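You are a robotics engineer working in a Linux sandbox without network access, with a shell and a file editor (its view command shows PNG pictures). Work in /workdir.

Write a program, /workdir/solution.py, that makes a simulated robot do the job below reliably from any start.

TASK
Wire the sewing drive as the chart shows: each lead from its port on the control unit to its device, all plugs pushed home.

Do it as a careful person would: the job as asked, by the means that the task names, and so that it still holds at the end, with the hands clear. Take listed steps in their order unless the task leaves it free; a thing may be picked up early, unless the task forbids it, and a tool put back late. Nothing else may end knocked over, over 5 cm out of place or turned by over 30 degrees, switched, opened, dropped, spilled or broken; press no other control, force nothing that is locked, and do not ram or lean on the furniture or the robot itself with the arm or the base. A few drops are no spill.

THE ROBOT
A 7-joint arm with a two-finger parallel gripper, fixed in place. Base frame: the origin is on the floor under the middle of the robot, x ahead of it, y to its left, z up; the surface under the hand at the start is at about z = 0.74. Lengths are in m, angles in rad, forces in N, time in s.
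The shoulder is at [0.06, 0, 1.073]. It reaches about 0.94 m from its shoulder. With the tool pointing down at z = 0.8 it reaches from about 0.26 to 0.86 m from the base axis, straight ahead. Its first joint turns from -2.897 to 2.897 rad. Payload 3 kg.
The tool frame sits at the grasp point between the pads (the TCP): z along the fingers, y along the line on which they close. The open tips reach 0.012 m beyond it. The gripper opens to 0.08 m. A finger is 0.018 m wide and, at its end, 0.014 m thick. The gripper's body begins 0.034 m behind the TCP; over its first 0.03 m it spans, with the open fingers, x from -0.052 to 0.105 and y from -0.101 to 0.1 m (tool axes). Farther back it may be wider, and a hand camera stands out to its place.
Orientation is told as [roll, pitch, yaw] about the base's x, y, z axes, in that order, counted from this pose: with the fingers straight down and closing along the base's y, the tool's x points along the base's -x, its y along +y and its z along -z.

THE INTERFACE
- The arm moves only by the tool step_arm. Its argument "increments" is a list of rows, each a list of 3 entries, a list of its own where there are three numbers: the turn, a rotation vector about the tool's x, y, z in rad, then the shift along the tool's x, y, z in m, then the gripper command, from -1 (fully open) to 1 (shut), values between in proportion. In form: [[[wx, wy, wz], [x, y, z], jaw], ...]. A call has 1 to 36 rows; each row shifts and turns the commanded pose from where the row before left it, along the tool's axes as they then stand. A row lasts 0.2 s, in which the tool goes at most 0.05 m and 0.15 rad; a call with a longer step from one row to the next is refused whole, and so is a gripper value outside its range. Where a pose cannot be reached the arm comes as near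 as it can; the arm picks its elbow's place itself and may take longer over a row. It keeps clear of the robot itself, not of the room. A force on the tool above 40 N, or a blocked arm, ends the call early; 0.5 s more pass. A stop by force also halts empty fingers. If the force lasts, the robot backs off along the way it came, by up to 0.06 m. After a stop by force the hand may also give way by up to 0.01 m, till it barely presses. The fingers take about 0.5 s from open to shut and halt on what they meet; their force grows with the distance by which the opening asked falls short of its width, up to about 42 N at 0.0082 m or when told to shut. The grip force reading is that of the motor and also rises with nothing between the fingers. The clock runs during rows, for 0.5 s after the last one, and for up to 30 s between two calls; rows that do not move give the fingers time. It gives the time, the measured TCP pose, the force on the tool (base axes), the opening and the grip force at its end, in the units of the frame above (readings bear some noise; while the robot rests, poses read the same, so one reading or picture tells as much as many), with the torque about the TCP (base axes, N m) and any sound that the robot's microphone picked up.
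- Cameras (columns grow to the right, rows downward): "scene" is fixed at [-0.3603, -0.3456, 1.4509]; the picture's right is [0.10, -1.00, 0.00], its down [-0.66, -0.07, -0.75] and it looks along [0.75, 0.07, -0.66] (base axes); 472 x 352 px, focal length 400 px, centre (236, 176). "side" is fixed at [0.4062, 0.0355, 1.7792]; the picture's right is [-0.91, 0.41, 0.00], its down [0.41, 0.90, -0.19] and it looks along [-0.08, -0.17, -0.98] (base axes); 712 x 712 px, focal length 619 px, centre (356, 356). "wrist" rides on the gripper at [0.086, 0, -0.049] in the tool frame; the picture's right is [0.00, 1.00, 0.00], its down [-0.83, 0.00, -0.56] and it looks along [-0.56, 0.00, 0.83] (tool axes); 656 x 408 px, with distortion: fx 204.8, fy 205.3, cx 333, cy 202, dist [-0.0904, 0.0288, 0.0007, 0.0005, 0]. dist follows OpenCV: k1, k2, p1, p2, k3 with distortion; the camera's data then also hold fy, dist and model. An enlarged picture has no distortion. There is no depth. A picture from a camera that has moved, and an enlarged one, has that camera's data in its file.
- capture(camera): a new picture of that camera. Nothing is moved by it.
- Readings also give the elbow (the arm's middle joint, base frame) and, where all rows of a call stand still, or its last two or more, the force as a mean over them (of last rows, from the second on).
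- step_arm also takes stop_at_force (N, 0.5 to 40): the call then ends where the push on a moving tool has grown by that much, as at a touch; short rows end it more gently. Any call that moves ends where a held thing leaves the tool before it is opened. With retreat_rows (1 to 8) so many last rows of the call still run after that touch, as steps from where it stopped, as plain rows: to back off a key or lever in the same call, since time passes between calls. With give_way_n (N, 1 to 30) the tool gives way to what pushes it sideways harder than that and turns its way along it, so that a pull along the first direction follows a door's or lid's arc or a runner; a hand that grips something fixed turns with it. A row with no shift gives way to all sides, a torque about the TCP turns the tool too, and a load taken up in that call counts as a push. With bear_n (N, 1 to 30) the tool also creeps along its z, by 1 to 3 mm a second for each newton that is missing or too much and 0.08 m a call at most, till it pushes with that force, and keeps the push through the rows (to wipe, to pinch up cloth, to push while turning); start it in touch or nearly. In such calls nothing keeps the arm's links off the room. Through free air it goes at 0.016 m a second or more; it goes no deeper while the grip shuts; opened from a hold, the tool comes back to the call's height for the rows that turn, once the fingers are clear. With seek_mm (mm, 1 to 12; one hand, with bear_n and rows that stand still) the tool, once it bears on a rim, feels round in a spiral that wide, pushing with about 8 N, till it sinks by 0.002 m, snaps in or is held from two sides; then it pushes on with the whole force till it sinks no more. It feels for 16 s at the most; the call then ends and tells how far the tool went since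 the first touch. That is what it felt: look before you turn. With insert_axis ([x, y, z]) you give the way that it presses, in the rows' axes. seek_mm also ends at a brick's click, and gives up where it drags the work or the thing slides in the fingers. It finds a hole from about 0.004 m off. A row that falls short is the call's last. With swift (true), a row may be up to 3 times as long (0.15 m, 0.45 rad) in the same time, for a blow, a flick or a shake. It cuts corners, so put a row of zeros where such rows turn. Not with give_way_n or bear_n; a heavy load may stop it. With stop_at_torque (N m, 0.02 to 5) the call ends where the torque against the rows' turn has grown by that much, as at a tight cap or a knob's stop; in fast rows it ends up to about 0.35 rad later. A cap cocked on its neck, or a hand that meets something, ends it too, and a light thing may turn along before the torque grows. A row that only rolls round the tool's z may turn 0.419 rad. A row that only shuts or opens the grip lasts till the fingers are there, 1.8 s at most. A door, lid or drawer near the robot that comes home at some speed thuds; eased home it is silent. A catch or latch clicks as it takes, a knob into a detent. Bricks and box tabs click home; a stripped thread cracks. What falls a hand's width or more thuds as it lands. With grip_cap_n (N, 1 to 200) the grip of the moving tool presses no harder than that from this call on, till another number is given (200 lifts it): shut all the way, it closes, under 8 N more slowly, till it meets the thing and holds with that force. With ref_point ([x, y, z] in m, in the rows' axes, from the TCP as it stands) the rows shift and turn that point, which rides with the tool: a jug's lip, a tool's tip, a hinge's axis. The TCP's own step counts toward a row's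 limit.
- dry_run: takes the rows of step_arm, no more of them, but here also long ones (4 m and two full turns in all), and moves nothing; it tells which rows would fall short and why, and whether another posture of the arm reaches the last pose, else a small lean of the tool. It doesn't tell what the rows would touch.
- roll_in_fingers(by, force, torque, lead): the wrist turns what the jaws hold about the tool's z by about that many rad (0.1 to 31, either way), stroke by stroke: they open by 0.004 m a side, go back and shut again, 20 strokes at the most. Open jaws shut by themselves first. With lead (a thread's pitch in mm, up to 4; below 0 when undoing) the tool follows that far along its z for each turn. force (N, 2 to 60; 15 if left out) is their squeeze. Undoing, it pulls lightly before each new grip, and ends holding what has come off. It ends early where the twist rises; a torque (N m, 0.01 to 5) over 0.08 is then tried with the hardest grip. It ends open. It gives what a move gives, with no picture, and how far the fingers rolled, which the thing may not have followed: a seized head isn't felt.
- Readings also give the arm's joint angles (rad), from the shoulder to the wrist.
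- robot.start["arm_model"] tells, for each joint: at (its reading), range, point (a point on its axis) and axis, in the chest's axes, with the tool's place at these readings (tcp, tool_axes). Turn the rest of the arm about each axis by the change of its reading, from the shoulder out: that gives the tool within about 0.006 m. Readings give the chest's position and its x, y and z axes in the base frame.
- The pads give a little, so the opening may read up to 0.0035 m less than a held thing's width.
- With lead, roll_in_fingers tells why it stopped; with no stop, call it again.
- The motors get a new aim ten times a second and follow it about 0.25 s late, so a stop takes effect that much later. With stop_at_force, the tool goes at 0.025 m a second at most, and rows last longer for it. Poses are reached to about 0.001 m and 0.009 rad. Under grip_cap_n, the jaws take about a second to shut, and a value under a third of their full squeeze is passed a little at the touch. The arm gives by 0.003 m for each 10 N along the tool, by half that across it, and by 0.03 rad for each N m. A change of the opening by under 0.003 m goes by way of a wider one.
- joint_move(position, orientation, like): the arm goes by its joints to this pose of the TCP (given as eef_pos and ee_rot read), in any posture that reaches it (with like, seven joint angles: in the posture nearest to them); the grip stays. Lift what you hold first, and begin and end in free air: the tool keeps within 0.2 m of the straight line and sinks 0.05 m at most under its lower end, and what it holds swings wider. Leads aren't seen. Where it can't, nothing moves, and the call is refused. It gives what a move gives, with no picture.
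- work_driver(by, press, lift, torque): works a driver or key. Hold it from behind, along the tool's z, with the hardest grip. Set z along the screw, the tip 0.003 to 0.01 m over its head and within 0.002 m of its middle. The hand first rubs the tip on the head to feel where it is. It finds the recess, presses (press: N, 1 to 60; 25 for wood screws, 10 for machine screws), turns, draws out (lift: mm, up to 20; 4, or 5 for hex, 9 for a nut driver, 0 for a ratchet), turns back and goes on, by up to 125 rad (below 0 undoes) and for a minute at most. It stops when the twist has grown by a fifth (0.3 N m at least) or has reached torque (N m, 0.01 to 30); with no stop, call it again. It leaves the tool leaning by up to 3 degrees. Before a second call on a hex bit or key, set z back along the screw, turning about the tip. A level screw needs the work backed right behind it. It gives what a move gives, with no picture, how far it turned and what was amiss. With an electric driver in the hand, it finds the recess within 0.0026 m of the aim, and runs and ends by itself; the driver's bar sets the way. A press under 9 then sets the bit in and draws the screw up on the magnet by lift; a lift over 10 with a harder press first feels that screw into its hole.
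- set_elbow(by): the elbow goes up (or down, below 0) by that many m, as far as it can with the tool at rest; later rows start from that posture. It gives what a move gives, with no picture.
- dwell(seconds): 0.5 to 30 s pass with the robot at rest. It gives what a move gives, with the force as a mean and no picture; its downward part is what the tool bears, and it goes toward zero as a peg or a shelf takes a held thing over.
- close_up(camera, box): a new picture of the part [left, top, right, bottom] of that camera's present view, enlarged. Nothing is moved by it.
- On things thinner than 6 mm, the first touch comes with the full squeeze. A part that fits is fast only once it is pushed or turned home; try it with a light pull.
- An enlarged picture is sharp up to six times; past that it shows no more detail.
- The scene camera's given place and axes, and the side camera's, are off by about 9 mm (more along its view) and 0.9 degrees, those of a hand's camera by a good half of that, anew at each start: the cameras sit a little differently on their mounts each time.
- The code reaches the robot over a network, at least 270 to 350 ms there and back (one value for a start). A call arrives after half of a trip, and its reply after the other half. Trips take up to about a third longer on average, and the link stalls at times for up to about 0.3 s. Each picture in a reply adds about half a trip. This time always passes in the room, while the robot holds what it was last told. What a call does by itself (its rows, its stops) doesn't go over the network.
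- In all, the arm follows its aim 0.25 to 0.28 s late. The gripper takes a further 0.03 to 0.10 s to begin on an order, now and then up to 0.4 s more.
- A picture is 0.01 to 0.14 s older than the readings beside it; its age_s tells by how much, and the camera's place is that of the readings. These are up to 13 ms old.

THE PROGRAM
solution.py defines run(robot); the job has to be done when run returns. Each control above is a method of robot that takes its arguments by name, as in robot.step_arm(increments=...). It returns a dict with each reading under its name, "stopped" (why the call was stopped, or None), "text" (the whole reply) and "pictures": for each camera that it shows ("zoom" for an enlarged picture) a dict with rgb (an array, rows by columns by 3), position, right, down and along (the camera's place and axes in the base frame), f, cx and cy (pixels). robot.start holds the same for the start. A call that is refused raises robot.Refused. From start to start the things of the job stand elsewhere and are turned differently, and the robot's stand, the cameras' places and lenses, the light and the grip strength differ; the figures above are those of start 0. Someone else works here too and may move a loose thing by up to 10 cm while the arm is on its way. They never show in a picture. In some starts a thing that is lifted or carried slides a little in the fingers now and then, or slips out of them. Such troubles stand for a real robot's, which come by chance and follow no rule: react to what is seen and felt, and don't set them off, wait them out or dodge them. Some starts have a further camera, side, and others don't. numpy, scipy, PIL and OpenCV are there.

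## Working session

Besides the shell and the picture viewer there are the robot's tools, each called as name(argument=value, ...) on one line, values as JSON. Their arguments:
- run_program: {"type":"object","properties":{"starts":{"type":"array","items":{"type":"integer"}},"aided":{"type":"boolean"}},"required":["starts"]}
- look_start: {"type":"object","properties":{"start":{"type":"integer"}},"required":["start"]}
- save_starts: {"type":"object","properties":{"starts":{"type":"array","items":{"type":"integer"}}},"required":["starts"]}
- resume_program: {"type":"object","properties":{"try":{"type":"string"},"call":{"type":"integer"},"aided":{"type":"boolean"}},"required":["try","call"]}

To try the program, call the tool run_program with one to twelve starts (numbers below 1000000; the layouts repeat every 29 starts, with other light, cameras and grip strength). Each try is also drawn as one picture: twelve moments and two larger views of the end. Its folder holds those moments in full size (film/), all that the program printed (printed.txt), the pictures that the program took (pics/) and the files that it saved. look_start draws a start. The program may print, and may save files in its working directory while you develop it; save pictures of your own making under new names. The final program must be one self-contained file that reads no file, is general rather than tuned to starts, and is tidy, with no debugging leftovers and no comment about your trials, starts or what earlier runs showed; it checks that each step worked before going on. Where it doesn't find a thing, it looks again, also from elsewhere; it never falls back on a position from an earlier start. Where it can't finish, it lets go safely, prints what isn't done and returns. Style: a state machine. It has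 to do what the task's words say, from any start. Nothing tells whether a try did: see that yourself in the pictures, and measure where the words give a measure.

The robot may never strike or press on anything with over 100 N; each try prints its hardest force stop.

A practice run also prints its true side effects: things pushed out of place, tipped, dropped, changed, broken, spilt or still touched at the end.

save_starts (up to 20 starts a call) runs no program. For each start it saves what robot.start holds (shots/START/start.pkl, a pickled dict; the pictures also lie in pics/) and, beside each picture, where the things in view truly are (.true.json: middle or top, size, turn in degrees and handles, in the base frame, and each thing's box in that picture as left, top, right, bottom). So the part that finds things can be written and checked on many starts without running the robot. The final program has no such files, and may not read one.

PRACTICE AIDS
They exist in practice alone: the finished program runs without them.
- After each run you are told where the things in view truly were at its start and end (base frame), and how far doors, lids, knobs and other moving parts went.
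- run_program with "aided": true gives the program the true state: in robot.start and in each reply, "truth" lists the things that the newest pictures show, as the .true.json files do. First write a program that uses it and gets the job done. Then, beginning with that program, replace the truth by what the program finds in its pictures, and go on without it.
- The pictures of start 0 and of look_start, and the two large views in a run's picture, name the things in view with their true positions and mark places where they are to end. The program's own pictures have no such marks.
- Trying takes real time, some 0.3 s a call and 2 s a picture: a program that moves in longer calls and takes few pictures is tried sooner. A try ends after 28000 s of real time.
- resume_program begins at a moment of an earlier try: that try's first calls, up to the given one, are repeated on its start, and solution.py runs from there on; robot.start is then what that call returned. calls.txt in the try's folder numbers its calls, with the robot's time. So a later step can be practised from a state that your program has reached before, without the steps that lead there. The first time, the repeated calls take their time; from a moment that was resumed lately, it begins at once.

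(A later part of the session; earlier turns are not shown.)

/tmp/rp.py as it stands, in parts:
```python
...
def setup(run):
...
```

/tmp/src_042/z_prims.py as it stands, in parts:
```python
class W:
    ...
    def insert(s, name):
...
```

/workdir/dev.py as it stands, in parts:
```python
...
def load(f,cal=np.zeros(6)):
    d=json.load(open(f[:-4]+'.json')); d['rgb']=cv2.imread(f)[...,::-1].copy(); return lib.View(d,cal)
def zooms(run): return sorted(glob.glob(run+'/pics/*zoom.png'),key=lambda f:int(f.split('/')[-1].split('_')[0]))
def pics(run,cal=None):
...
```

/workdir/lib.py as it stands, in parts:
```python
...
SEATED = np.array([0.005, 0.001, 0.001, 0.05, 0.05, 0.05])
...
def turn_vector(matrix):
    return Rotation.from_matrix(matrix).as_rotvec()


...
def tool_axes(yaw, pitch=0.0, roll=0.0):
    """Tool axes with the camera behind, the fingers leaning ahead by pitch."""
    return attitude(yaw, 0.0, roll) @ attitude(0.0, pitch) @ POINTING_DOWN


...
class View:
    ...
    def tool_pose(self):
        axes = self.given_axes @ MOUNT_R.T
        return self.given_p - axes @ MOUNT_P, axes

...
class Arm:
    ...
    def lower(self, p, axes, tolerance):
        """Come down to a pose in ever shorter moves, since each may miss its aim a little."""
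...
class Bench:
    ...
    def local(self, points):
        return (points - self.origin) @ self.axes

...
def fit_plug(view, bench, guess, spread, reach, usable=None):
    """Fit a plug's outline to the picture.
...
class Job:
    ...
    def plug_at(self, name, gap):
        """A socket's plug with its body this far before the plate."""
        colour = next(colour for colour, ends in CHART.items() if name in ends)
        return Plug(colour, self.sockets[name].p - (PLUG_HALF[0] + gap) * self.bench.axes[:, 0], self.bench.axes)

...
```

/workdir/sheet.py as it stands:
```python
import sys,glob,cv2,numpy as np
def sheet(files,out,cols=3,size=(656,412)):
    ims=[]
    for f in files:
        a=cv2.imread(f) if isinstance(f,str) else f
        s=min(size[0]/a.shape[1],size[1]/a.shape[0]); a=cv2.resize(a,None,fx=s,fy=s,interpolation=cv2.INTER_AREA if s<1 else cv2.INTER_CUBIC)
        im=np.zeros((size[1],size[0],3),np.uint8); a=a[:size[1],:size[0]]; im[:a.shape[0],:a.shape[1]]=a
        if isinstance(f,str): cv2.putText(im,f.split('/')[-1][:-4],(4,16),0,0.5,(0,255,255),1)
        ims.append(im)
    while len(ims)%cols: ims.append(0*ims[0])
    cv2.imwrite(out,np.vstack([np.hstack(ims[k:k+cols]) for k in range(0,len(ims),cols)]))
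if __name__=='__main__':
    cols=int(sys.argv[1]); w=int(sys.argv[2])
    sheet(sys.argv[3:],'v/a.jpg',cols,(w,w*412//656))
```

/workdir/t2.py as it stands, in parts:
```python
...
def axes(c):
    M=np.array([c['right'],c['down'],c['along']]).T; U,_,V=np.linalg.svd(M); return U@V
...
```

View /workdir/runs/045_start2042/film.png

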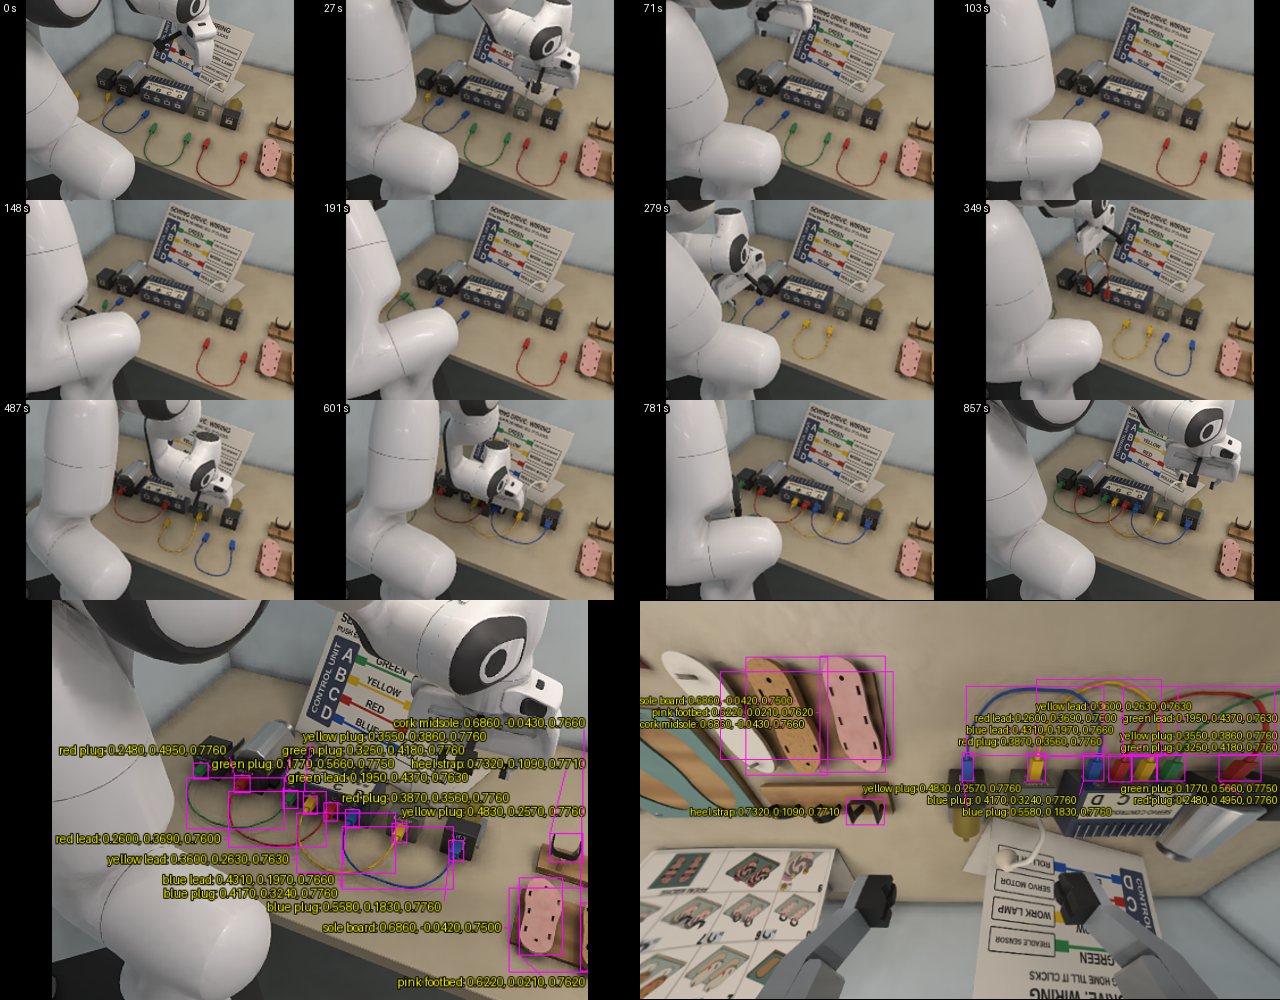

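```bash
cd /workdir && python3 - <<'E'
import dev
from sheet import sheet
Z=dev.zooms('runs/045_start2042')
sheet(Z[-44:-14],'v/a.jpg',6,(320,200))
Z=dev.zooms('runs/045_start2038')
sheet(Z[-44:-8],'v/b.jpg',6,(320,200))
E
```

```text
(no output)
```

View /workdir/v/a.jpg

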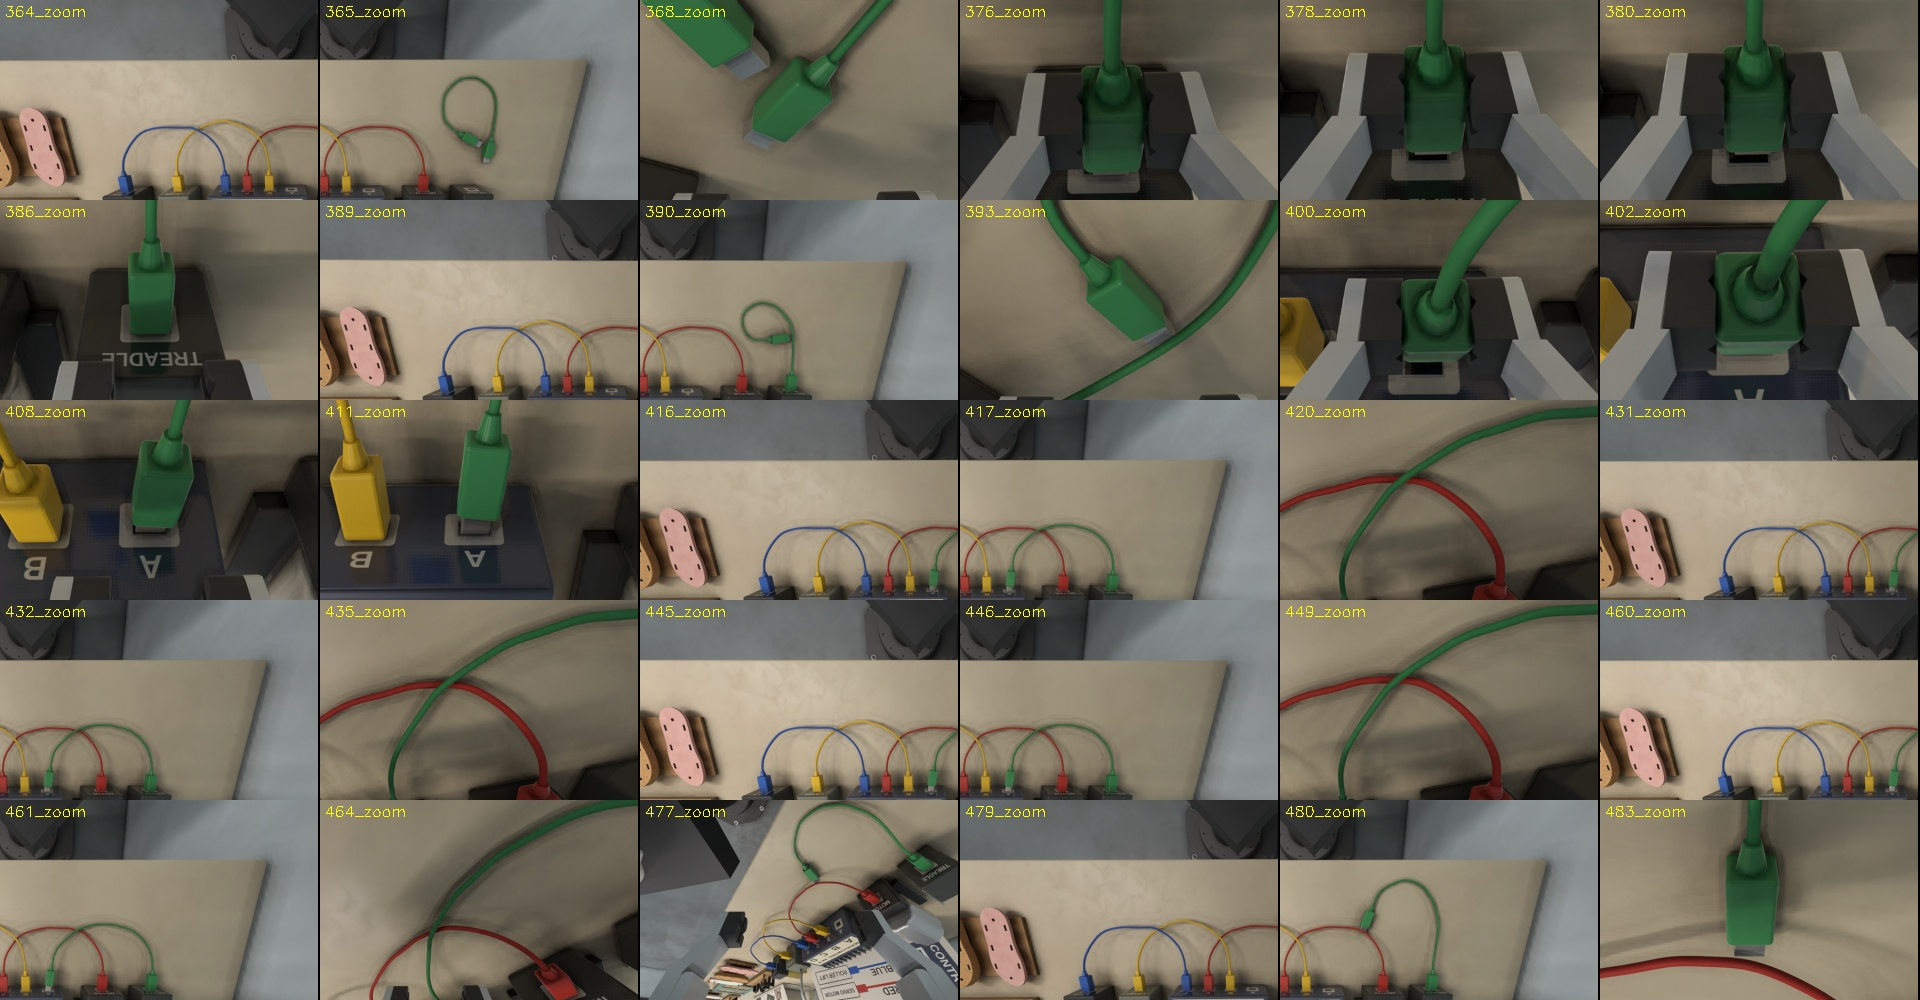

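View /workdir/v/b.jpg

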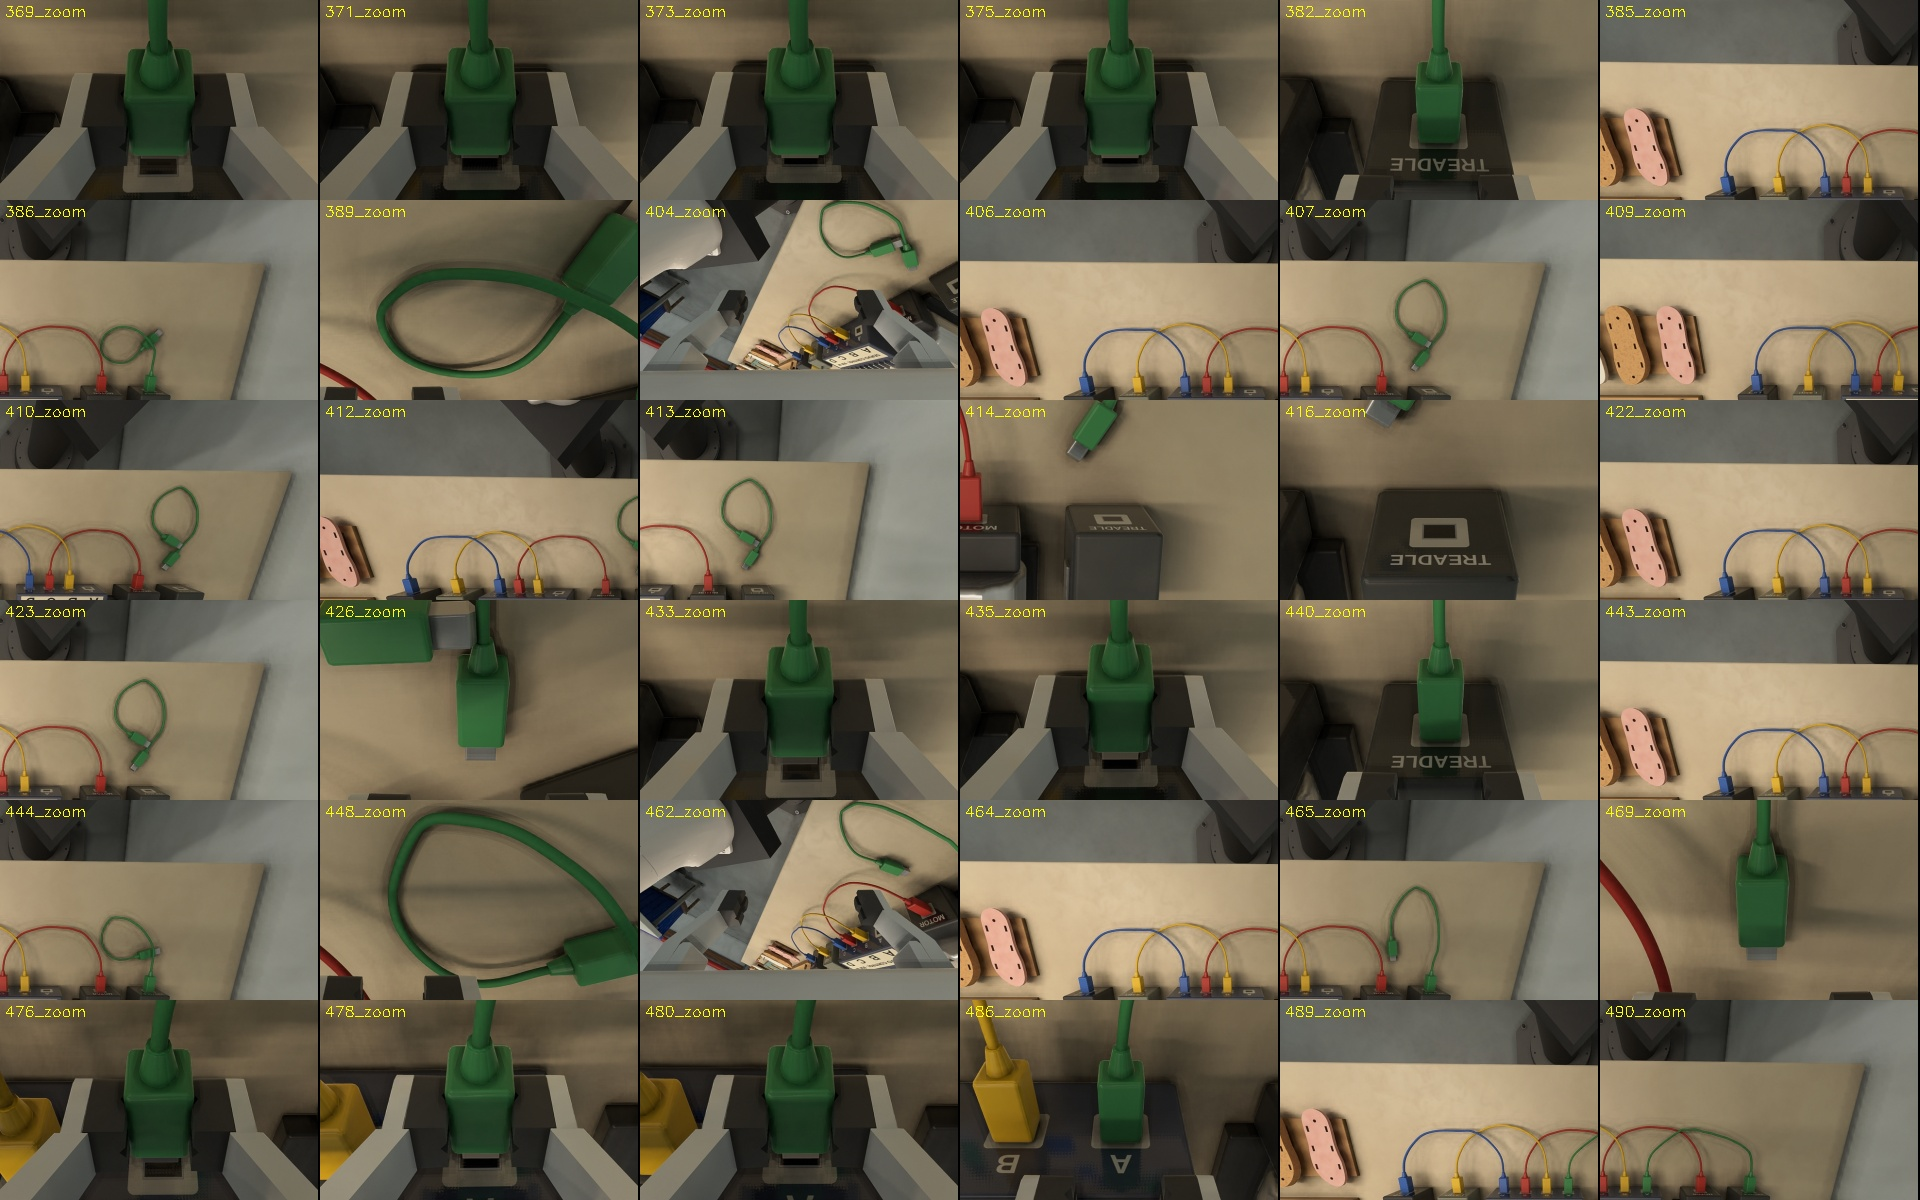

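```bash
cd /workdir && ls runs | wc -l; ls runs/045_start2038; grep -h -o -i "[^']*click[^']*" runs/0[23]*/log.txt | sed 's/[0-9.]\+/N/g' | sort | uniq -c | sort -rn | head; python3 - <<'E'
import glob,re
tot=0;no=[]
for f in sorted(glob.glob('runs/0[2-4]*/log.txt')):
    L=open(f).read().split('\n')
    for i,l in enumerate(L):
        if l.startswith('STATE PUSH_HOME'):
            j=i
            while not L[j].startswith('STATE ENTER') and not L[j].startswith('STATE REGRIP') and j>0: j-=1
            k=i+1
            while k<len(L) and not L[k].startswith('STATE'): k+=1
            tot+=1
            if not any('click' in x.lower() for x in L[j:k]): no.append((f.split('/')[1],l))
print(tot,len(no)); print(no[:60])
E
```

```text
243
calls.txt
film
film.png
pics
printed.txt
solution.py
836 836
[('020_start11', 'STATE PUSH_HOME 154'), ('020_start11', 'STATE PUSH_HOME 193'), ('020_start11', 'STATE PUSH_HOME 230'), ('020_start11', 'STATE PUSH_HOME 251'), ('020_start11', 'STATE PUSH_HOME 277'), ('020_start11', 'STATE PUSH_HOME 298'), ('020_start11', 'STATE PUSH_HOME 327'), ('020_start11', 'STATE PUSH_HOME 348'), ('020_start15', 'STATE PUSH_HOME 136'), ('020_start15', 'STATE PUSH_HOME 162'), ('020_start15', 'STATE PUSH_HOME 203'), ('020_start15', 'STATE PUSH_HOME 226'), ('020_start15', 'STATE PUSH_HOME 271'), ('020_start15', 'STATE PUSH_HOME 294'), ('020_start15', 'STATE PUSH_HOME 320'), ('020_start15', 'STATE PUSH_HOME 348'), ('020_start19', 'STATE PUSH_HOME 171'), ('020_start19', 'STATE PUSH_HOME 194'), ('020_start19', 'STATE PUSH_HOME 217'), ('020_start19', 'STATE PUSH_HOME 246'), ('020_start19', 'STATE PUSH_HOME 267'), ('020_start19', 'STATE PUSH_HOME 310'), ('020_start19', 'STATE PUSH_HOME 333'), ('020_start19', 'STATE PUSH_HOME 361'), ('020_start27', 'STATE PUSH_HOME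 210'), ('020_start27', 'STATE PUSH_HOME 236'), ('020_start27', 'STATE PUSH_HOME 257'), ('020_start27', 'STATE PUSH_HOME 278'), ('020_start27', 'STATE PUSH_HOME 306'), ('020_start27', 'STATE PUSH_HOME 327'), ('020_start27', 'STATE PUSH_HOME 355'), ('020_start27', 'STATE PUSH_HOME 431'), ('020_start28', 'STATE PUSH_HOME 204'), ('020_start28', 'STATE PUSH_HOME 237'), ('020_start28', 'STATE PUSH_HOME 273'), ('020_start28', 'STATE PUSH_HOME 305'), ('020_start28', 'STATE PUSH_HOME 336'), ('020_start28', 'STATE PUSH_HOME 371'), ('020_start6', 'STATE PUSH_HOME 185'), ('020_start6', 'STATE PUSH_HOME 213'), ('020_start6', 'STATE PUSH_HOME 241'), ('020_start6', 'STATE PUSH_HOME 269'), ('020_start6', 'STATE PUSH_HOME 299'), ('020_start6', 'STATE PUSH_HOME 328'), ('020_start6', 'STATE PUSH_HOME 353'), ('020_start6', 'STATE PUSH_HOME 374'), ('021_start37', 'STATE PUSH_HOME 693'), ('021_start37', 'STATE PUSH_HOME 716'), ('021_start37', 'STATE PUSH_HOME 741'), ('021_start37', 'STATE PUSH_HOME 765'), ('021_start37', 'STATE PUSH_HOME 793'), ('021_start37', 'STATE PUSH_HOME 814'), ('021_start37', 'STATE PUSH_HOME 842'), ('021_start37', 'STATE PUSH_HOME 900'), ('021_start39', 'STATE PUSH_HOME 154'), ('021_start39', 'STATE PUSH_HOME 182'), ('021_start39', 'STATE PUSH_HOME 206'), ('021_start39', 'STATE PUSH_HOME 234'), ('021_start39', 'STATE PUSH_HOME 255'), ('021_start39', 'STATE PUSH_HOME 297')]
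```

```bash
cd /workdir && cat runs/*/log.txt | grep -o "\['.*\]$" | sed 's/-\?[0-9][0-9.]*/N/g' | cut -c1-220 | sort | uniq -c | sort -rn | head -40; grep -il "click\|sound\|thud" runs/*/*.txt | head -20; ls *.md notes* 2>/dev/null
```

```text
   5842 ['mean force: [N, N, N]']
   2098 ['stops so far: N, the hardest at N N']
    794 ['heard: snap']
    338 ['mean force: [N, N, N]', 'stops so far: N, the hardest at N N']
    146 ['mean force: [N, N, N]', 'the tool went since the first touch: [N, N, N]', 'heard: snap', 'stopped in row N: it sank and bears again, or is held from two sides; the commanded pose is now the measured one']
    138 ['green'] stuck [] []
    116 ['green', 'blue'] stuck [] []
    113 ['green', 'yellow', 'red', 'blue'] stuck [] []
    101 ['green', 'yellow', 'blue'] stuck [] []
     72 ['green', 'yellow', 'blue'] stuck [] [('red', N)]
     66 ['green', 'yellow'] stuck [] [('blue', N), ('red', N)]
     56 ['green', 'yellow'] stuck [] [('red', N), ('blue', N), ('red', N)]
     51 ['heard: snap', 'stops so far: N, the hardest at N N']
     44 ['green', 'red', 'blue'] stuck [] [('yellow', N)]
     37 ['green'] stuck [] [('yellow', N), ('red', N), ('blue', N), ('red', N)]
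     33 ['yellow'] stuck [] [('green', N), ('red', N), ('blue', N), ('red', N)]
     30 ['green', 'red'] stuck [] [('blue', N), ('yellow', N)]
     28 ['green'] stuck [] [('red', N), ('blue', N), ('yellow', N)]
     26 ['stops so far: N, the hardest at N N', "stopped in row N: the force on the tool changed by as much as was asked; the commanded pose now lies on the row's line, as far along as the tool got"]
     25 ['green'] stuck [] [('red', N), ('blue', N), ('red', N), ('yellow', N)]
     24 ['stops so far: N']
     24 ['out of reach, approached as far as the arm can: row N (row N: joint N, N at its end (N is at the shoulder); short by N m and N rad)']
     22 ['green'] stuck [] [('blue', N), ('red', N), ('blue', N), ('yellow', N)]
     21 ['green'] stuck [] [('blue', N), ('red', N), ('yellow', N)]
     16 ['blue'] stuck [] [('green', N), ('yellow', N), ('red', N)]
     16 ['blue', 'green'] stuck [] []
     15 ['green', 'blue'] stuck [] [('yellow', N), ('red', N)]
     14 ['yellow'] stuck [] [('green', N), ('blue', N), ('red', N)]
     14 ['stops so far: N, the hardest at N N', 'stopped in row N: the force on the tool passed its limit at N N (the readings are from after the stop); the commanded pose is now the measured one']
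     13 ['mean force: [N, N, N]', 'stops so far: N']
     12 ['green', 'yellow', 'red'] stuck [] [('blue', N)]
     12 ['green', 'blue'] stuck [] [('red', N), ('yellow', N)]
     11 ['mean force: [N, N, N]', 'the tool went since the first touch: [N, N, N]', 'heard: snap', 'stops so far: N, the hardest at N N', 'stopped in row N: it sank and bears again, or is held from two sides; the commanded pose 
     11 ['green', 'yellow'] stuck [] [('red', N), ('blue', N)]
     11 ['green', 'red', 'yellow'] stuck [] [('blue', N)]
     11 ['green', 'blue', 'yellow'] stuck [] []
     11 ['blue'] stuck [] [('yellow', N), ('green', N), ('yellow', N), ('red', N)]
      9 ['mean force: [N, N, N]', 'stops so far: N, the hardest at N N', 'stopped in row N: the force on the tool passed its limit at N N (the readings are from after the stop); the commanded pose is now the measured one']
      9 ['blue'] stuck [] [('yellow', N), ('green', N), ('red', N)]
      9 ['blue', 'green', 'yellow'] stuck [] []
runs/007_start20/log.txt
runs/018_start21/log.txt
runs/020_start21/log.txt
runs/020_start27/log.txt
runs/020_start28/log.txt
runs/022_start64/log.txt
runs/025_start49/log.txt
runs/037_start344/log.txt
runs/037_start358/log.txt
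```

```bash
cd /workdir && grep -A9 "STATE ENTER_SOCKET" runs/044_start2027/log.txt | cut -c1-330 | head -34; ls runs | head -40 | tr '\n' ' '
```

```text
STATE ENTER_SOCKET 41
   #42 step_arm t=348.1 p=[0.2379, 0.486, 0.7861] q=[1.22, 0.45, -0.01, 2.36, -0.12, 0.25, 0.56] F=[0.4, -1.5, 0.0] w=0.0163 
    gap 9.0
STATE PUSH_HOME 42
   #43 step_arm t=350.3 p=[0.2453, 0.4933, 0.7858] q=[1.21, 0.47, -0.0, 2.33, -0.12, 0.27, 0.54] F=[-7.4, -10.7, 3.5] w=0.0163 ['heard: snap']
   #44 step_arm t=352.2 p=[0.2453, 0.4933, 0.7858] q=[1.21, 0.46, -0.0, 2.33, -0.12, 0.27, 0.55] F=[-0.1, -0.1, -0.4] w=0.0261 ['mean force: [0.02, -0.12, -0.23]']
   #45 step_arm t=354.1 p=[0.2473, 0.4958, 0.826] q=[1.2, 0.36, 0.01, 2.34, -0.11, 0.36, 0.53] F=[-0.2, -0.2, -0.4] w=0.0261 
STATE CHECK_PLUG 45
   #46 close_up wrist
    fit red met 0.93 at [-14.9 175.3  35.1] d [ 0.9  0.3 -0.9] rot [-0.     0.    -0.003]
--
STATE ENTER_SOCKET 69
   #70 step_arm t=390.8 p=[0.3782, 0.3471, 0.7863] q=[0.87, 0.37, -0.03, 2.52, 0.05, 0.17, 0.0] F=[-2.5, -1.6, -1.3] w=0.0159 
    gap 8.1
STATE PUSH_HOME 70
   #71 step_arm t=393.1 p=[0.3849, 0.3535, 0.7862] q=[0.87, 0.39, -0.03, 2.49, 0.05, 0.19, 0.0] F=[-5.3, -6.1, -2.3] w=0.0159 ['heard: snap']
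   #72 step_arm t=395.4 p=[0.3849, 0.3535, 0.7862] q=[0.87, 0.39, -0.03, 2.49, 0.05, 0.19, 0.0] F=[-0.2, -0.4, 0.2] w=0.0258 ['mean force: [-0.1, -0.12, 0.23]']
   #73 step_arm t=397.3 p=[0.3867, 0.3557, 0.8272] q=[0.89, 0.27, -0.05, 2.51, 0.03, 0.28, 0.03] F=[1.0, 0.2, -0.2] w=0.0258 
STATE CHECK_PLUG 73
   #74 close_up wrist
    fit red met 0.93 at [-15.1 -21.9  35.3] d [ 0.9  0.1 -0.7] rot [-0.001  0.008  0.   ]
--
STATE ENTER_SOCKET 97
   #98 step_arm t=434.1 p=[0.4776, 0.2515, 0.7858] q=[0.49, 0.4, 0.04, 2.46, -0.01, 0.2, -0.24] F=[-1.0, -2.2, -1.8] w=0.0158 
    gap 5.8
STATE PUSH_HOME 98
   #99 step_arm t=436.0 p=[0.4828, 0.2569, 0.7858] q=[0.5, 0.41, 0.04, 2.44, -0.01, 0.22, -0.24] F=[-4.0, -7.0, -0.5] w=0.0158 ['heard: snap']
   #100 step_arm t=437.9 p=[0.4828, 0.2569, 0.7858] q=[0.5, 0.41, 0.04, 2.44, -0.01, 0.22, -0.24] F=[0.8, -0.3, -0.5] w=0.026 ['mean force: [-0.35, -0.44, -0.05]']
   #101 step_arm t=439.8 p=[0.4844, 0.2582, 0.8263] q=[0.5, 0.3, 0.04, 2.46, -0.01, 0.3, -0.23] F=[-0.5, -0.3, -0.7] w=0.026 
STATE CHECK_PLUG 101
   #102 close_up wrist
    fit yellow met 0.93 at [ -14.7 -159.6   34.7] d [ 1.5  0.5 -1.3] rot [-0.004 -0.002 -0.005]
--
STATE ENTER_SOCKET 120
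003_start0 004_start0 005_start0 005_start1 005_start2 005_start4 006_start2 007_start20 008_start20 009_start0 009_start5 010_start0 010_start1 010_start2 010_start3 010_start4 010_start5 010_start6 010_start7 010_start8 010_start9 011_start0 011_start6 011_start8 012_start6 013_start6 014_start0 014_start6 014_start8 015_start6 016_start6 017_start6 018_start10 018_start11 018_start12 018_start13 018_start14 018_start15 018_start16 018_start17 
```

```bash
cd /workdir && python3 - <<'E'
import glob,re,collections
C=collections.Counter(); odd=[]; rolled=[]
for f in sorted(glob.glob('runs/0*/log.txt')):
    L=open(f).read().split('\n')
    for i,l in enumerate(L):
        if l.startswith('STATE PUSH_HOME'):
            j=i
            while not L[j].startswith('STATE ENTER') and not L[j].startswith('STATE REGRIP') and j>0: j-=1
            S=[k for k in range(i+1,len(L)) if L[k].startswith('STATE')][:2]
            if len(S)<2: continue
            snap=any('snap' in x for x in L[j:S[0]])
            nxt=L[S[1]].split()[1]
            C[(L[j].split()[1],snap,nxt)]+=1
            if (not snap and nxt=='SURVEY') or (snap and nxt!='SURVEY'): odd.append((f.split('/')[1],l,L[j].split()[1],snap,nxt))
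            T=[x for x in L[S[0]:S[1]] if 'truth' in x]
            if T and nxt=='SURVEY':
                t=float(T[0].split()[-1])
                if abs(t)>60: rolled.append((f.split('/')[1],l,snap,T[0].strip()))
for k,v in C.most_common(): print(k,v)
for o in odd: print(o)
print('rolled',len(rolled)); 
for r in rolled[:30]: print(r)
E
```

```text
('ENTER_SOCKET', True, 'SURVEY') 1002
('REGRIP_PLUG', False, 'SURVEY') 7
('ENTER_SOCKET', False, 'REGRIP_PLUG') 3
('REGRIP_PLUG', True, 'SURVEY') 3
('ENTER_SOCKET', False, 'SURVEY') 1
('018_start11', 'STATE PUSH_HOME 313', 'ENTER_SOCKET', False, 'SURVEY')
('018_start20', 'STATE PUSH_HOME 377', 'REGRIP_PLUG', False, 'SURVEY')
('032_start211', 'STATE PUSH_HOME 406', 'REGRIP_PLUG', False, 'SURVEY')
('032_start213', 'STATE PUSH_HOME 617', 'REGRIP_PLUG', False, 'SURVEY')
('035_start256', 'STATE PUSH_HOME 454', 'REGRIP_PLUG', False, 'SURVEY')
('035_start282', 'STATE PUSH_HOME 445', 'REGRIP_PLUG', False, 'SURVEY')
('035_start285', 'STATE PUSH_HOME 435', 'REGRIP_PLUG', False, 'SURVEY')
('038_start372', 'STATE PUSH_HOME 538', 'REGRIP_PLUG', False, 'SURVEY')
rolled 932
('014_start0', 'STATE PUSH_HOME 141', True, 'truth [-14.  174.6  36.1] 89')
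('014_start0', 'STATE PUSH_HOME 169', True, 'truth [-14.6 -22.7  36.1] 89')
('014_start0', 'STATE PUSH_HOME 191', True, 'truth [ -16.6 -160.6   36.1] 90')
('014_start0', 'STATE PUSH_HOME 214', True, 'truth [-16.   21.2  36.1] 90')
('014_start0', 'STATE PUSH_HOME 236', True, 'truth [ -15.9 -265.9   36.1] 89')
('014_start0', 'STATE PUSH_HOME 258', True, 'truth [-16.  -66.5  36.1] 89')
('014_start0', 'STATE PUSH_HOME 281', True, 'truth [-14.  275.   36.1] 90')
('014_start0', 'STATE PUSH_HOME 309', True, 'truth [-13.9  65.7  36.1] 90')
('014_start6', 'STATE PUSH_HOME 148', True, 'truth [-14.7 175.9  35.8] 89')
('014_start6', 'STATE PUSH_HOME 171', True, 'truth [-15.  -22.1  35.8] 90')
('014_start6', 'STATE PUSH_HOME 197', True, 'truth [ -16.7 -159.3   35.8] 89')
('014_start6', 'STATE PUSH_HOME 224', True, 'truth [-17.1  22.4  35.8] 89')
('014_start6', 'STATE PUSH_HOME 246', True, 'truth [ -17.6 -264.6   35.8] 90')
('014_start8', 'STATE PUSH_HOME 212', True, 'truth [-15.6 175.2  35.9] 90')
('014_start8', 'STATE PUSH_HOME 239', True, 'truth [-15.5 -21.4  35.9] 89')
('014_start8', 'STATE PUSH_HOME 262', True, 'truth [ -16.8 -160.    35.9] 89')
('014_start8', 'STATE PUSH_HOME 286', True, 'truth [-16.9  22.4  35.9] 90')
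('014_start8', 'STATE PUSH_HOME 311', True, 'truth [ -16.7 -264.7   35.9] 89')
('018_start10', 'STATE PUSH_HOME 166', True, 'truth [-14.4 173.9  36.3] 90')
('018_start10', 'STATE PUSH_HOME 190', True, 'truth [-13.7 -23.4  36.3] 90')
('018_start10', 'STATE PUSH_HOME 269', True, 'truth [ -15.7 -161.3   36.3] 90')
('018_start10', 'STATE PUSH_HOME 295', True, 'truth [-15.8  21.2  36.3] 89')
('018_start10', 'STATE PUSH_HOME 322', True, 'truth [ -15.7 -265.9   36.3] 90')
('018_start10', 'STATE PUSH_HOME 345', True, 'truth [-16.5 -67.2  36.3] 89')
('018_start10', 'STATE PUSH_HOME 367', True, 'truth [-13.8 273.6  36.3] 90')
('018_start10', 'STATE PUSH_HOME 387', True, 'truth [-14.4  65.   36.3] 90')
('018_start11', 'STATE PUSH_HOME 129', True, 'truth [-15.2 175.1  36.2] 89')
('018_start11', 'STATE PUSH_HOME 149', True, 'truth [-15.2 -21.5  36.2] 89')
('018_start11', 'STATE PUSH_HOME 176', True, 'truth [ -16.6 -160.1   36.2] 90')
('018_start11', 'STATE PUSH_HOME 203', True, 'truth [-16.6  22.4  36.2] 89')
```

```bash
cd /workdir && grep -B14 -A10 "STATE PUSH_HOME 313" runs/018_start11/log.txt | cut -c1-260 | sed 's/q=\[[^]]*\]//' ; python3 - <<'E'
import glob,pickle,re
for f in sorted(glob.glob('runs/0*/pics.pkl')):
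    if int(f[5:8])<18: continue
    h=open(f,'rb'); last=None
    while True:
        try: n,c,d,png,truth=pickle.load(h)
        except Exception: break
        if truth:
            for t in truth:
                if 'plug' in t['name'] and abs(t['centre'][2]-0.776)<0.002 and t.get('turn',t.get('yaw',0))>0 and abs(t['tilt']-90)<3:
                    last=(n,t['name'],t.get('turn',t.get('yaw')))
    if last: print(f,last)
E
```

```text
   #307 step_arm t=567.7 p=[0.125, 0.4805, 0.7575]  F=[1.1, 0.1, -0.2] w=0.0301 
   #308 step_arm t=569.1 p=[0.1249, 0.4804, 0.7575]  F=[0.6, 0.0, 0.6] w=0.0164 ['mean force: [0.06, -0.09, -0.07]']
STATE ALIGN_PLUG 308
   #309 step_arm t=572.5 p=[0.2347, 0.4684, 0.7853]  F=[-1.0, 0.9, -0.8] w=0.0164 
   #310 close_up wrist
    fit green met 0.93 at [-42.7  65.7  36.6] d [-1.2 -0.2  0.8] rot [ 0.005  0.051 -0.008]
      truth [-41.4  65.5  37.2] 87
   #311 step_arm t=575.0 p=[0.2417, 0.4767, 0.7851]  F=[-1.2, 0.7, -0.7] w=0.0164 
   #312 close_up wrist
    fit green met 0.91 at [-31.7  66.1  36.2] d [-0. -0.  0.] rot [0.001 0.001 0.001]
      truth [-30.8  66.2  36.2] 90
STATE ENTER_SOCKET 312
   #313 step_arm t=577.9 p=[0.2463, 0.481, 0.785]  F=[-4.1, -0.9, -0.1] w=0.0164 
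    gap 9.5
STATE PUSH_HOME 313
   #314 step_arm t=580.1 p=[0.251, 0.4859, 0.7851]  F=[-14.8, -13.1, 5.8] w=0.0164 
   #315 step_arm t=582.9 p=[0.2503, 0.4853, 0.7844]  F=[-1.3, 0.9, 1.0] w=0.0244 ['mean force: [-1.16, 0.35, 0.28]']
   #316 step_arm t=585.5 p=[0.256, 0.4912, 0.8246]  F=[-3.6, 0.5, -2.5] w=0.0242 
TROUBLE PUSH_HOME a move was cut short
STATE RECOVER 316
   #317 step_arm t=586.6 p=[0.2562, 0.4911, 0.8245]  F=[-3.8, 0.0, -1.0] w=0.0247 ['mean force: [-3.6, 0.41, -1.25]']
   #318 step_arm t=588.6 p=[0.2577, 0.4907, 0.9215]  F=[0.3, -0.3, -0.1] w=0.0264 ['heard: pop']
STATE SURVEY 318
   #319 joint_move t=590.6 p=[0.2228, 0.4341, 1.0835]  F=[0.1, 0.4, -0.6] w=0.0264 
   #320 close_up wrist
runs/020_start15/pics.pkl (372, 'red plug', 135.0)
runs/020_start27/pics.pkl (455, 'green plug', 135.0)
runs/022_start37/pics.pkl (397, 'green plug', 45.0)
runs/032_start211/pics.pkl (430, 'green plug', 45.0)
runs/035_start240/pics.pkl (383, 'green plug', 45.0)
runs/035_start269/pics.pkl (396, 'green plug', 45.0)
runs/035_start286/pics.pkl (436, 'green plug', 45.0)
runs/036_start298/pics.pkl (406, 'green plug', 45.0)
runs/037_start327/pics.pkl (361, 'green plug', 45.0)
runs/037_start344/pics.pkl (1126, 'green plug', 44.0)
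runs/037_start346/pics.pkl (552, 'red plug', 135.0)
```

```bash
cd /workdir && for p in 032_start211:406 035_start256:454 035_start282:445 038_start372:538; do r=${p%:*}; n=${p#*:}; echo "== $r"; grep -B16 -A9 "STATE PUSH_HOME $n" runs/$r/log.txt | grep -E "STATE|fit|truth|snap" | cut -c1-130; done; cat shots/*/pics/*wrist*.true.json 2>/dev/null | head -c 500
```

```text
== 032_start211
STATE CHECK_PLUG 397
    fit red met 0.92 at [-17.4 175.4  34.6] d [-1.3  0.3 -1.4] rot [ 0.005 -0.018 -0.021]
      truth [-17.5 175.4  34.8] 92
    fit red met 0.92 at [-17.4 175.3  34.7] d [-1.3  0.3 -1.3] rot [ 0.005 -0.018 -0.022]
      truth [-17.5 175.4  34.8] 92
STATE REGRIP_PLUG 400
STATE PUSH_HOME 406
STATE CHECK_PLUG 409
    fit red met 0.93 at [-16.1 174.8  35.2] d [ 0.  -0.2 -0.8] rot [-0.007 -0.018  0.003]
      truth [-15.3 174.7  34.8] 91
STATE SURVEY 411
== 035_start256
STATE CHECK_PLUG 445
    fit yellow met 0.92 at [ -17.6 -158.7   35.2] d [-1.6  1.5 -0.8] rot [-0.009  0.    -0.045]
      truth [ -17.7 -158.7   35.1] 92
    fit yellow met 0.92 at [ -17.5 -159.    35.2] d [-1.5  1.3 -0.8] rot [-0.009  0.002 -0.044]
      truth [ -17.7 -158.7   35.1] 92
STATE REGRIP_PLUG 448
STATE PUSH_HOME 454
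STATE CHECK_PLUG 457
    fit yellow met 0.93 at [ -15.6 -159.7   34.3] d [ 0.4  0.5 -1.7] rot [-0.019 -0.039 -0.008]
      truth [ -17.  -159.4   35.1] 92
STATE SURVEY 459
== 035_start282
      truth [-16.3 176.7  35.8] 90
STATE CHECK_PLUG 437
    fit red met 0.92 at [-17.6 176.   35.5] d [-1.6  1.1 -0.5] rot [ 0.009  0.001 -0.044]
      truth [-16.3 176.7  35.8] 90
    fit red met 0.92 at [-17.7 176.   35.5] d [-1.7  1.1 -0.5] rot [ 0.012  0.003 -0.042]
      truth [-16.3 176.7  35.8] 90
STATE REGRIP_PLUG 440
STATE PUSH_HOME 445
STATE CHECK_PLUG 448
    fit red met 0.92 at [-15.6 175.   35.3] d [ 0.4  0.1 -0.7] rot [-0.002  0.    -0.007]
      truth [-14.2 176.   35.8] 90
STATE SURVEY 450
== 038_start372
    fit green met 0.92 at [-20.6 274.7  35.6] d [-4.8  0.2 -0.4] rot [-0.008  0.002 -0.001]
STATE CHECK_PLUG 528
    fit green met 0.92 at [-20.6 274.8  35.6] d [-4.8  0.3 -0.4] rot [-0.005  0.003 -0.   ]
    fit green met 0.92 at [-20.7 274.7  35.6] d [-4.9  0.2 -0.4] rot [-0.007 -0.    -0.002]
STATE REGRIP_PLUG 532
STATE PUSH_HOME 538
STATE CHECK_PLUG 541
    fit green met 0.92 at [-15.9 275.   35.8] d [-0.1  0.5 -0.2] rot [-0.011  0.001  0.   ]
STATE SURVEY 543
{"time_s": 0.0, "things": [{"name": "green lead", "centre": [0.211, -0.243, 0.743], "corners": [[0.196, -0.194, 0.742], [0.171, -0.278, 0.742], [0.257, -0.324, 0.748], [0.293, -0.2, 0.748]], "top_z": 0.748, "box": [413, 114, 488, 181]}, {"name": "green plug", "centre": [0.317, -0.207, 0.748], "size": [0.017, 0.016, 0.055], "yaw": -106.0, "tilt": 90, "foot_top_z": [0.74, 0.756], "box": [451, 180, 469, 202]}, {"name": "green plug", "centre": [0.281, -0.332, 0.748], "size": [0.017, 0.016, 0.055], "
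```

```bash
cd /workdir && cat src/d_plugs.py; grep -n "" runs/045_start2042/calls.txt | sed -n 378,402p | tr '\n' ';'
```

```text
# ---------------------------------------------------------------- seeing the plugs

class Bench:
    """Frame on the bench top, under the middle of the ports: (ahead, left, up)."""

    def __init__(self, sockets):
        self.yaw = bearing(sockets[ROW[0]].p - sockets[ROW[-1]].p) - np.pi / 2
        self.axes = attitude(self.yaw)
        self.origin = np.mean([sockets[name].p for name in PORTS], axis=0) - SOCKET_HEIGHT * UP
        self.z = self.origin[2]
        self.colour = None

    def world(self, ahead, left, up=0.0):
        return self.origin + np.stack(np.broadcast_arrays(ahead, left, up), axis=-1) @ self.axes.T

    def local(self, points):
        return (points - self.origin) @ self.axes

    def learn_colour(self, views):
        """The bench top's colour, from pixels that are neither burnt out nor on a lead."""
        points = self.world(*np.meshgrid(np.linspace(-0.2, -0.01, 60), np.linspace(-0.3, 0.4, 200)))
        colours = np.vstack([sample(view.rgb, view.project(points))[view.shows(view.project(points))]
                             for view in views])
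        plain = (colours.max(1) < 245) & (colours.min(1) > 0.65 * colours.max(1))
        self.colour = np.median(colours[plain] if plain.sum() > 50 else colours, axis=0)


class Plug:
    """The middle of a plug's body and its axes (towards the tip, left, up)."""

    def __init__(self, colour, p, axes):
        self.colour, self.p, self.axes = colour, np.array(p, float), axes

    @property
    def yaw(self):
        return bearing(self.axes[:, 0])

    def world(self, points):
        return self.p + np.asarray(points) @ self.axes.T

    def box(self, margin=0.0):
        return self.world(np.array(list(itertools.product((-1, 1), repeat=3))) * (PLUG_HALF + margin))

    def footprint(self):
        """Points along both sides of the body and at the ends of the cone and the tip."""
        length, width, _ = PLUG_HALF
        sides = list(itertools.product(np.linspace(-length, length, 5), (-width, width), (0,)))
        return self.world(sides + [(-length - CONE_LENGTH, 0, 0), (length + TIP_LENGTH[self.colour], 0, 0)])

    def overlaps(self, other):
        return norm((other.p - self.p) @ self.axes / PLUG_HALF) < 1.75

    def moved(self, change):
        return Plug(self.colour, self.world(change[:3]), self.axes @ turn(change[3:]))


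def paint_labels(view, bench):
    """For each pixel 1 + the index of the lead's colour that it shows, or 0."""
    rgb = cv2.GaussianBlur(view.rgb.astype(np.float32), (0, 0), 0.7)
    logs = np.log((rgb + 4) / (bench.colour + 4))
    chroma = logs[..., [0, 2]] - logs[..., [1]]
    labels = np.zeros(rgb.shape[:2], np.uint8)
    for index, colour in enumerate(COLOURS, 1):
        x, y = np.array(CHROMA[colour]) / np.sum(np.square(CHROMA[colour]))
        along, across = chroma @ [x, y], chroma @ [-y, x]
        needed = np.interp(rgb.max(2), GLARE, PALEST[colour])
        slack = np.interp(rgb.max(2), GLARE, (0.04, 0.04, 0.14))
        labels[(along > needed) & (np.abs(across) < 0.45 * along + slack)] = index
    return labels


def outline(plug, eye):
    """Points on the outline of a plug's rounded body as seen from eye, with their normals (plug frame)."""
    eye = (eye - plug.p) @ plug.axes
    core = PLUG_HALF - PLUG_ROUNDING
    points, normals = [], []
    for axis in range(3):
        others = [k for k in range(3) if k != axis]
        for signs in itertools.product((-1, 1), repeat=2):
            offset = eye[others] - core[others] * signs
            opening = np.arccos(min(1.0, PLUG_ROUNDING / norm(offset)))
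            for angle in (bearing(offset) - opening, bearing(offset) + opening):
                normal = np.zeros(3)
                normal[others] = heading(angle)[:2]
                if np.any(normal[others] * signs < 0):
                    continue
                for along in np.linspace(-core[axis], core[axis], int(core[axis] / 0.0005)):
                    point = PLUG_ROUNDING * normal
                    point[others] += core[others] * signs
                    point[axis] = along
                    points.append(point)
                    normals.append(normal)
    return np.array(points), np.array(normals)


def fit_plug(view, bench, guess, spread, reach, usable=None):
    """Fit a plug's outline to the picture.

    spread is how far (m, rad, plug frame) the plug may be from the guess, reach how far (m) edges
    are sought, and usable picks the outline points to trust. Returns the plug and the share of
    the outline that was met."""
    labels = paint_labels(view, bench)
    own = (labels == COLOURS.index(guess.colour) + 1).astype(np.float32)
    tint = np.exp([CHROMA[guess.colour][0], 0.0, CHROMA[guess.colour][1]])
    strength = (view.rgb / bench.colour @ (tint - tint.mean())).astype(np.float32)
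    strength = cv2.GaussianBlur(strength, (0, 0), 0.7)
    change, plug, met = np.zeros(6), guess, 0.0
    for shrink in (1.0, 1.0, 0.5, 0.3, 0.2):
        points, normals = outline(plug, view.p)
        if usable is not None:
            keep = usable(plug.world(points))
            points, normals = points[keep], normals[keep]
        if len(points) < 8:
            return guess, 0.0
        scale = view.f / max((plug.p - view.p) @ view.axes[:, 2], 0.02)
        pixels = view.project(plug.world(points))
        outward = normals @ plug.axes.T @ view.axes[:, :2]
        outward /= norm(outward)[:, None]
        span = max(2, int(0.001 * scale)) * 2
        count = int(max(reach * shrink * scale, 2.5) * 2) + span
        steps = np.arange(-count, count + 1) / 2
        lines = pixels[:, None] + steps[:, None] * outward[:, None]
        total = np.cumsum(sample(own, lines), axis=1)
        drop = (2 * total[:, span:-span] - total[:, :-2 * span] - total[:, 2 * span:]) / span
        best = np.argmax(drop - 0.2 * np.abs(steps[span:-span]) / steps[-1], axis=1)
        seen = (drop[np.arange(len(best)), best] > 0.6) & view.shows(pixels, 2)
        if seen.sum() < 8:
            return guess, 0.0
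        slope = -np.gradient(sample(strength, lines), axis=1)
        offsets = np.array([steps[k] + peak(row[k:k + 2 * span + 1]) / 2 for row, k in zip(slope, best)])
        edges = pixels + offsets[:, None] * outward
        noise = np.hypot(0.6, 0.0001 * scale)

        def misfit(x):
            gaps = view.project(guess.moved(x).world(points[seen])) - edges[seen]
            return np.sum(gaps * outward[seen], axis=1)

        tolerance = max(noise, 0.3 * reach * shrink ** 2 * scale)
        change = least_squares(
            lambda x: np.r_[np.arcsinh(misfit(x) / tolerance) * tolerance / noise / 3, x / spread],
            change, x_scale=spread, max_nfev=15).x
        plug = guess.moved(change)
        met = np.sum(np.abs(misfit(change)) < 2.5 * noise) / len(points)
    return plug, met
378:378 701.5 s step_arm;379:379 703.3 s step_arm;380:380 704.8 s step_arm;381:381 706.5 s step_arm;382:382 708.9 s step_arm;383:383 711.2 s joint_move;384:384 711.6 s close_up;385:385 712.0 s close_up;386:386 715.6 s joint_move;387:387 717.5 s step_arm;388:388 717.8 s close_up;389:389 719.8 s step_arm;390:390 722.0 s step_arm;391:391 723.3 s step_arm;392:392 724.4 s step_arm;393:393 726.0 s step_arm;394:394 727.5 s step_arm;395:395 729.1 s step_arm;396:396 731.5 s step_arm;397:397 733.7 s joint_move;398:398 734.1 s close_up;399:399 734.6 s close_up;400:400 738.1 s joint_move;401:401 739.9 s step_arm;402:402 740.2 s close_up;
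```

```bash
cd /workdir && cat > /tmp/rp3.py <<'E'
import sys; sys.path.insert(0,'/tmp')
from rp import *
from sheet import sheet
from lib import *
j,V=setup('runs/045_start2042'); b=j.bench
pickle.dump((j.arm.correction,j.sockets,b,V),open('/tmp/j2042.pkl','wb'))
W={n:dev.load(V[n],j.arm.correction) for n in (393,400,402,408,411)}
for n in W:
    p,a=W[n].tool_pose(); print(n,(b.local(p)*1e3).round(1),turn_vector(tool_axes(b.yaw).T@a).round(3))
print((b.local(j.sockets['A'].p)*1e3).round(1))
for n in (408,411):
  for gap in (0,0.006,0.01):
    for sp in (SEATED,np.array([0.005,0.003,0.003,0.05,0.2,0.2])):
        plug,met=fit_plug(W[n],b,j.plug_at('A',gap),sp,0.004)
        print(n,gap,round(met,2),((plug.p-j.plug_at('A',0).p)@b.axes*1e3).round(1),turn_vector(b.axes.T@plug.axes).round(3))
sheet([V[n] for n in (390,393,400,402,408,411)],'v/a.jpg',3,(600,380))
E
python3 /tmp/rp3.py
```

```text
393 [-100.6  252.5   63.2] [-0.058 -0.09  -1.054]
400 [-44.9  66.9  44.5] [ 0.001 -0.1   -0.006]
402 [-51.3  66.   43.8] [-0.001 -0.24   0.004]
408 [-31.9  65.9  82.9] [-0.003 -0.246  0.005]
411 [-24.4  67.6 125.1] [-0.003 -0.004 -0.002]
[ 0.2 66.  36. ]
408 0 0.93 [-10.2   3.1  -0.9] [ 0.028 -0.027 -0.115]
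408 0 0.7 [-9.7  2.3  1.1] [ 0.069  0.169 -0.038]
408 0.006 0.92 [-10.4   3.1  -0.8] [ 0.031 -0.024 -0.113]
408 0.006 0.92 [-9.5  3.2 -1.4] [ 0.015 -0.043 -0.122]
408 0.01 0.93 [-10.5   3.1  -0.7] [ 0.032 -0.023 -0.113]
408 0.01 0.92 [-9.6  3.2 -1.3] [ 0.018 -0.041 -0.122]
411 0 0.66 [-9.8  3.1  0.5] [ 0.066  0.014 -0.109]
411 0 0.59 [-6.7  2.7  0.8] [ 0.066  0.034 -0.109]
411 0.006 0.92 [-10.1   3.3  -0.7] [ 0.034  0.004 -0.114]
411 0.006 0.92 [-9.5  3.4 -1.8] [ 0.021 -0.047 -0.123]
411 0.01 0.92 [-10.2   3.3  -0.6] [ 0.035  0.004 -0.113]
411 0.01 0.92 [-9.5  3.4 -1.7] [ 0.022 -0.042 -0.122]
```

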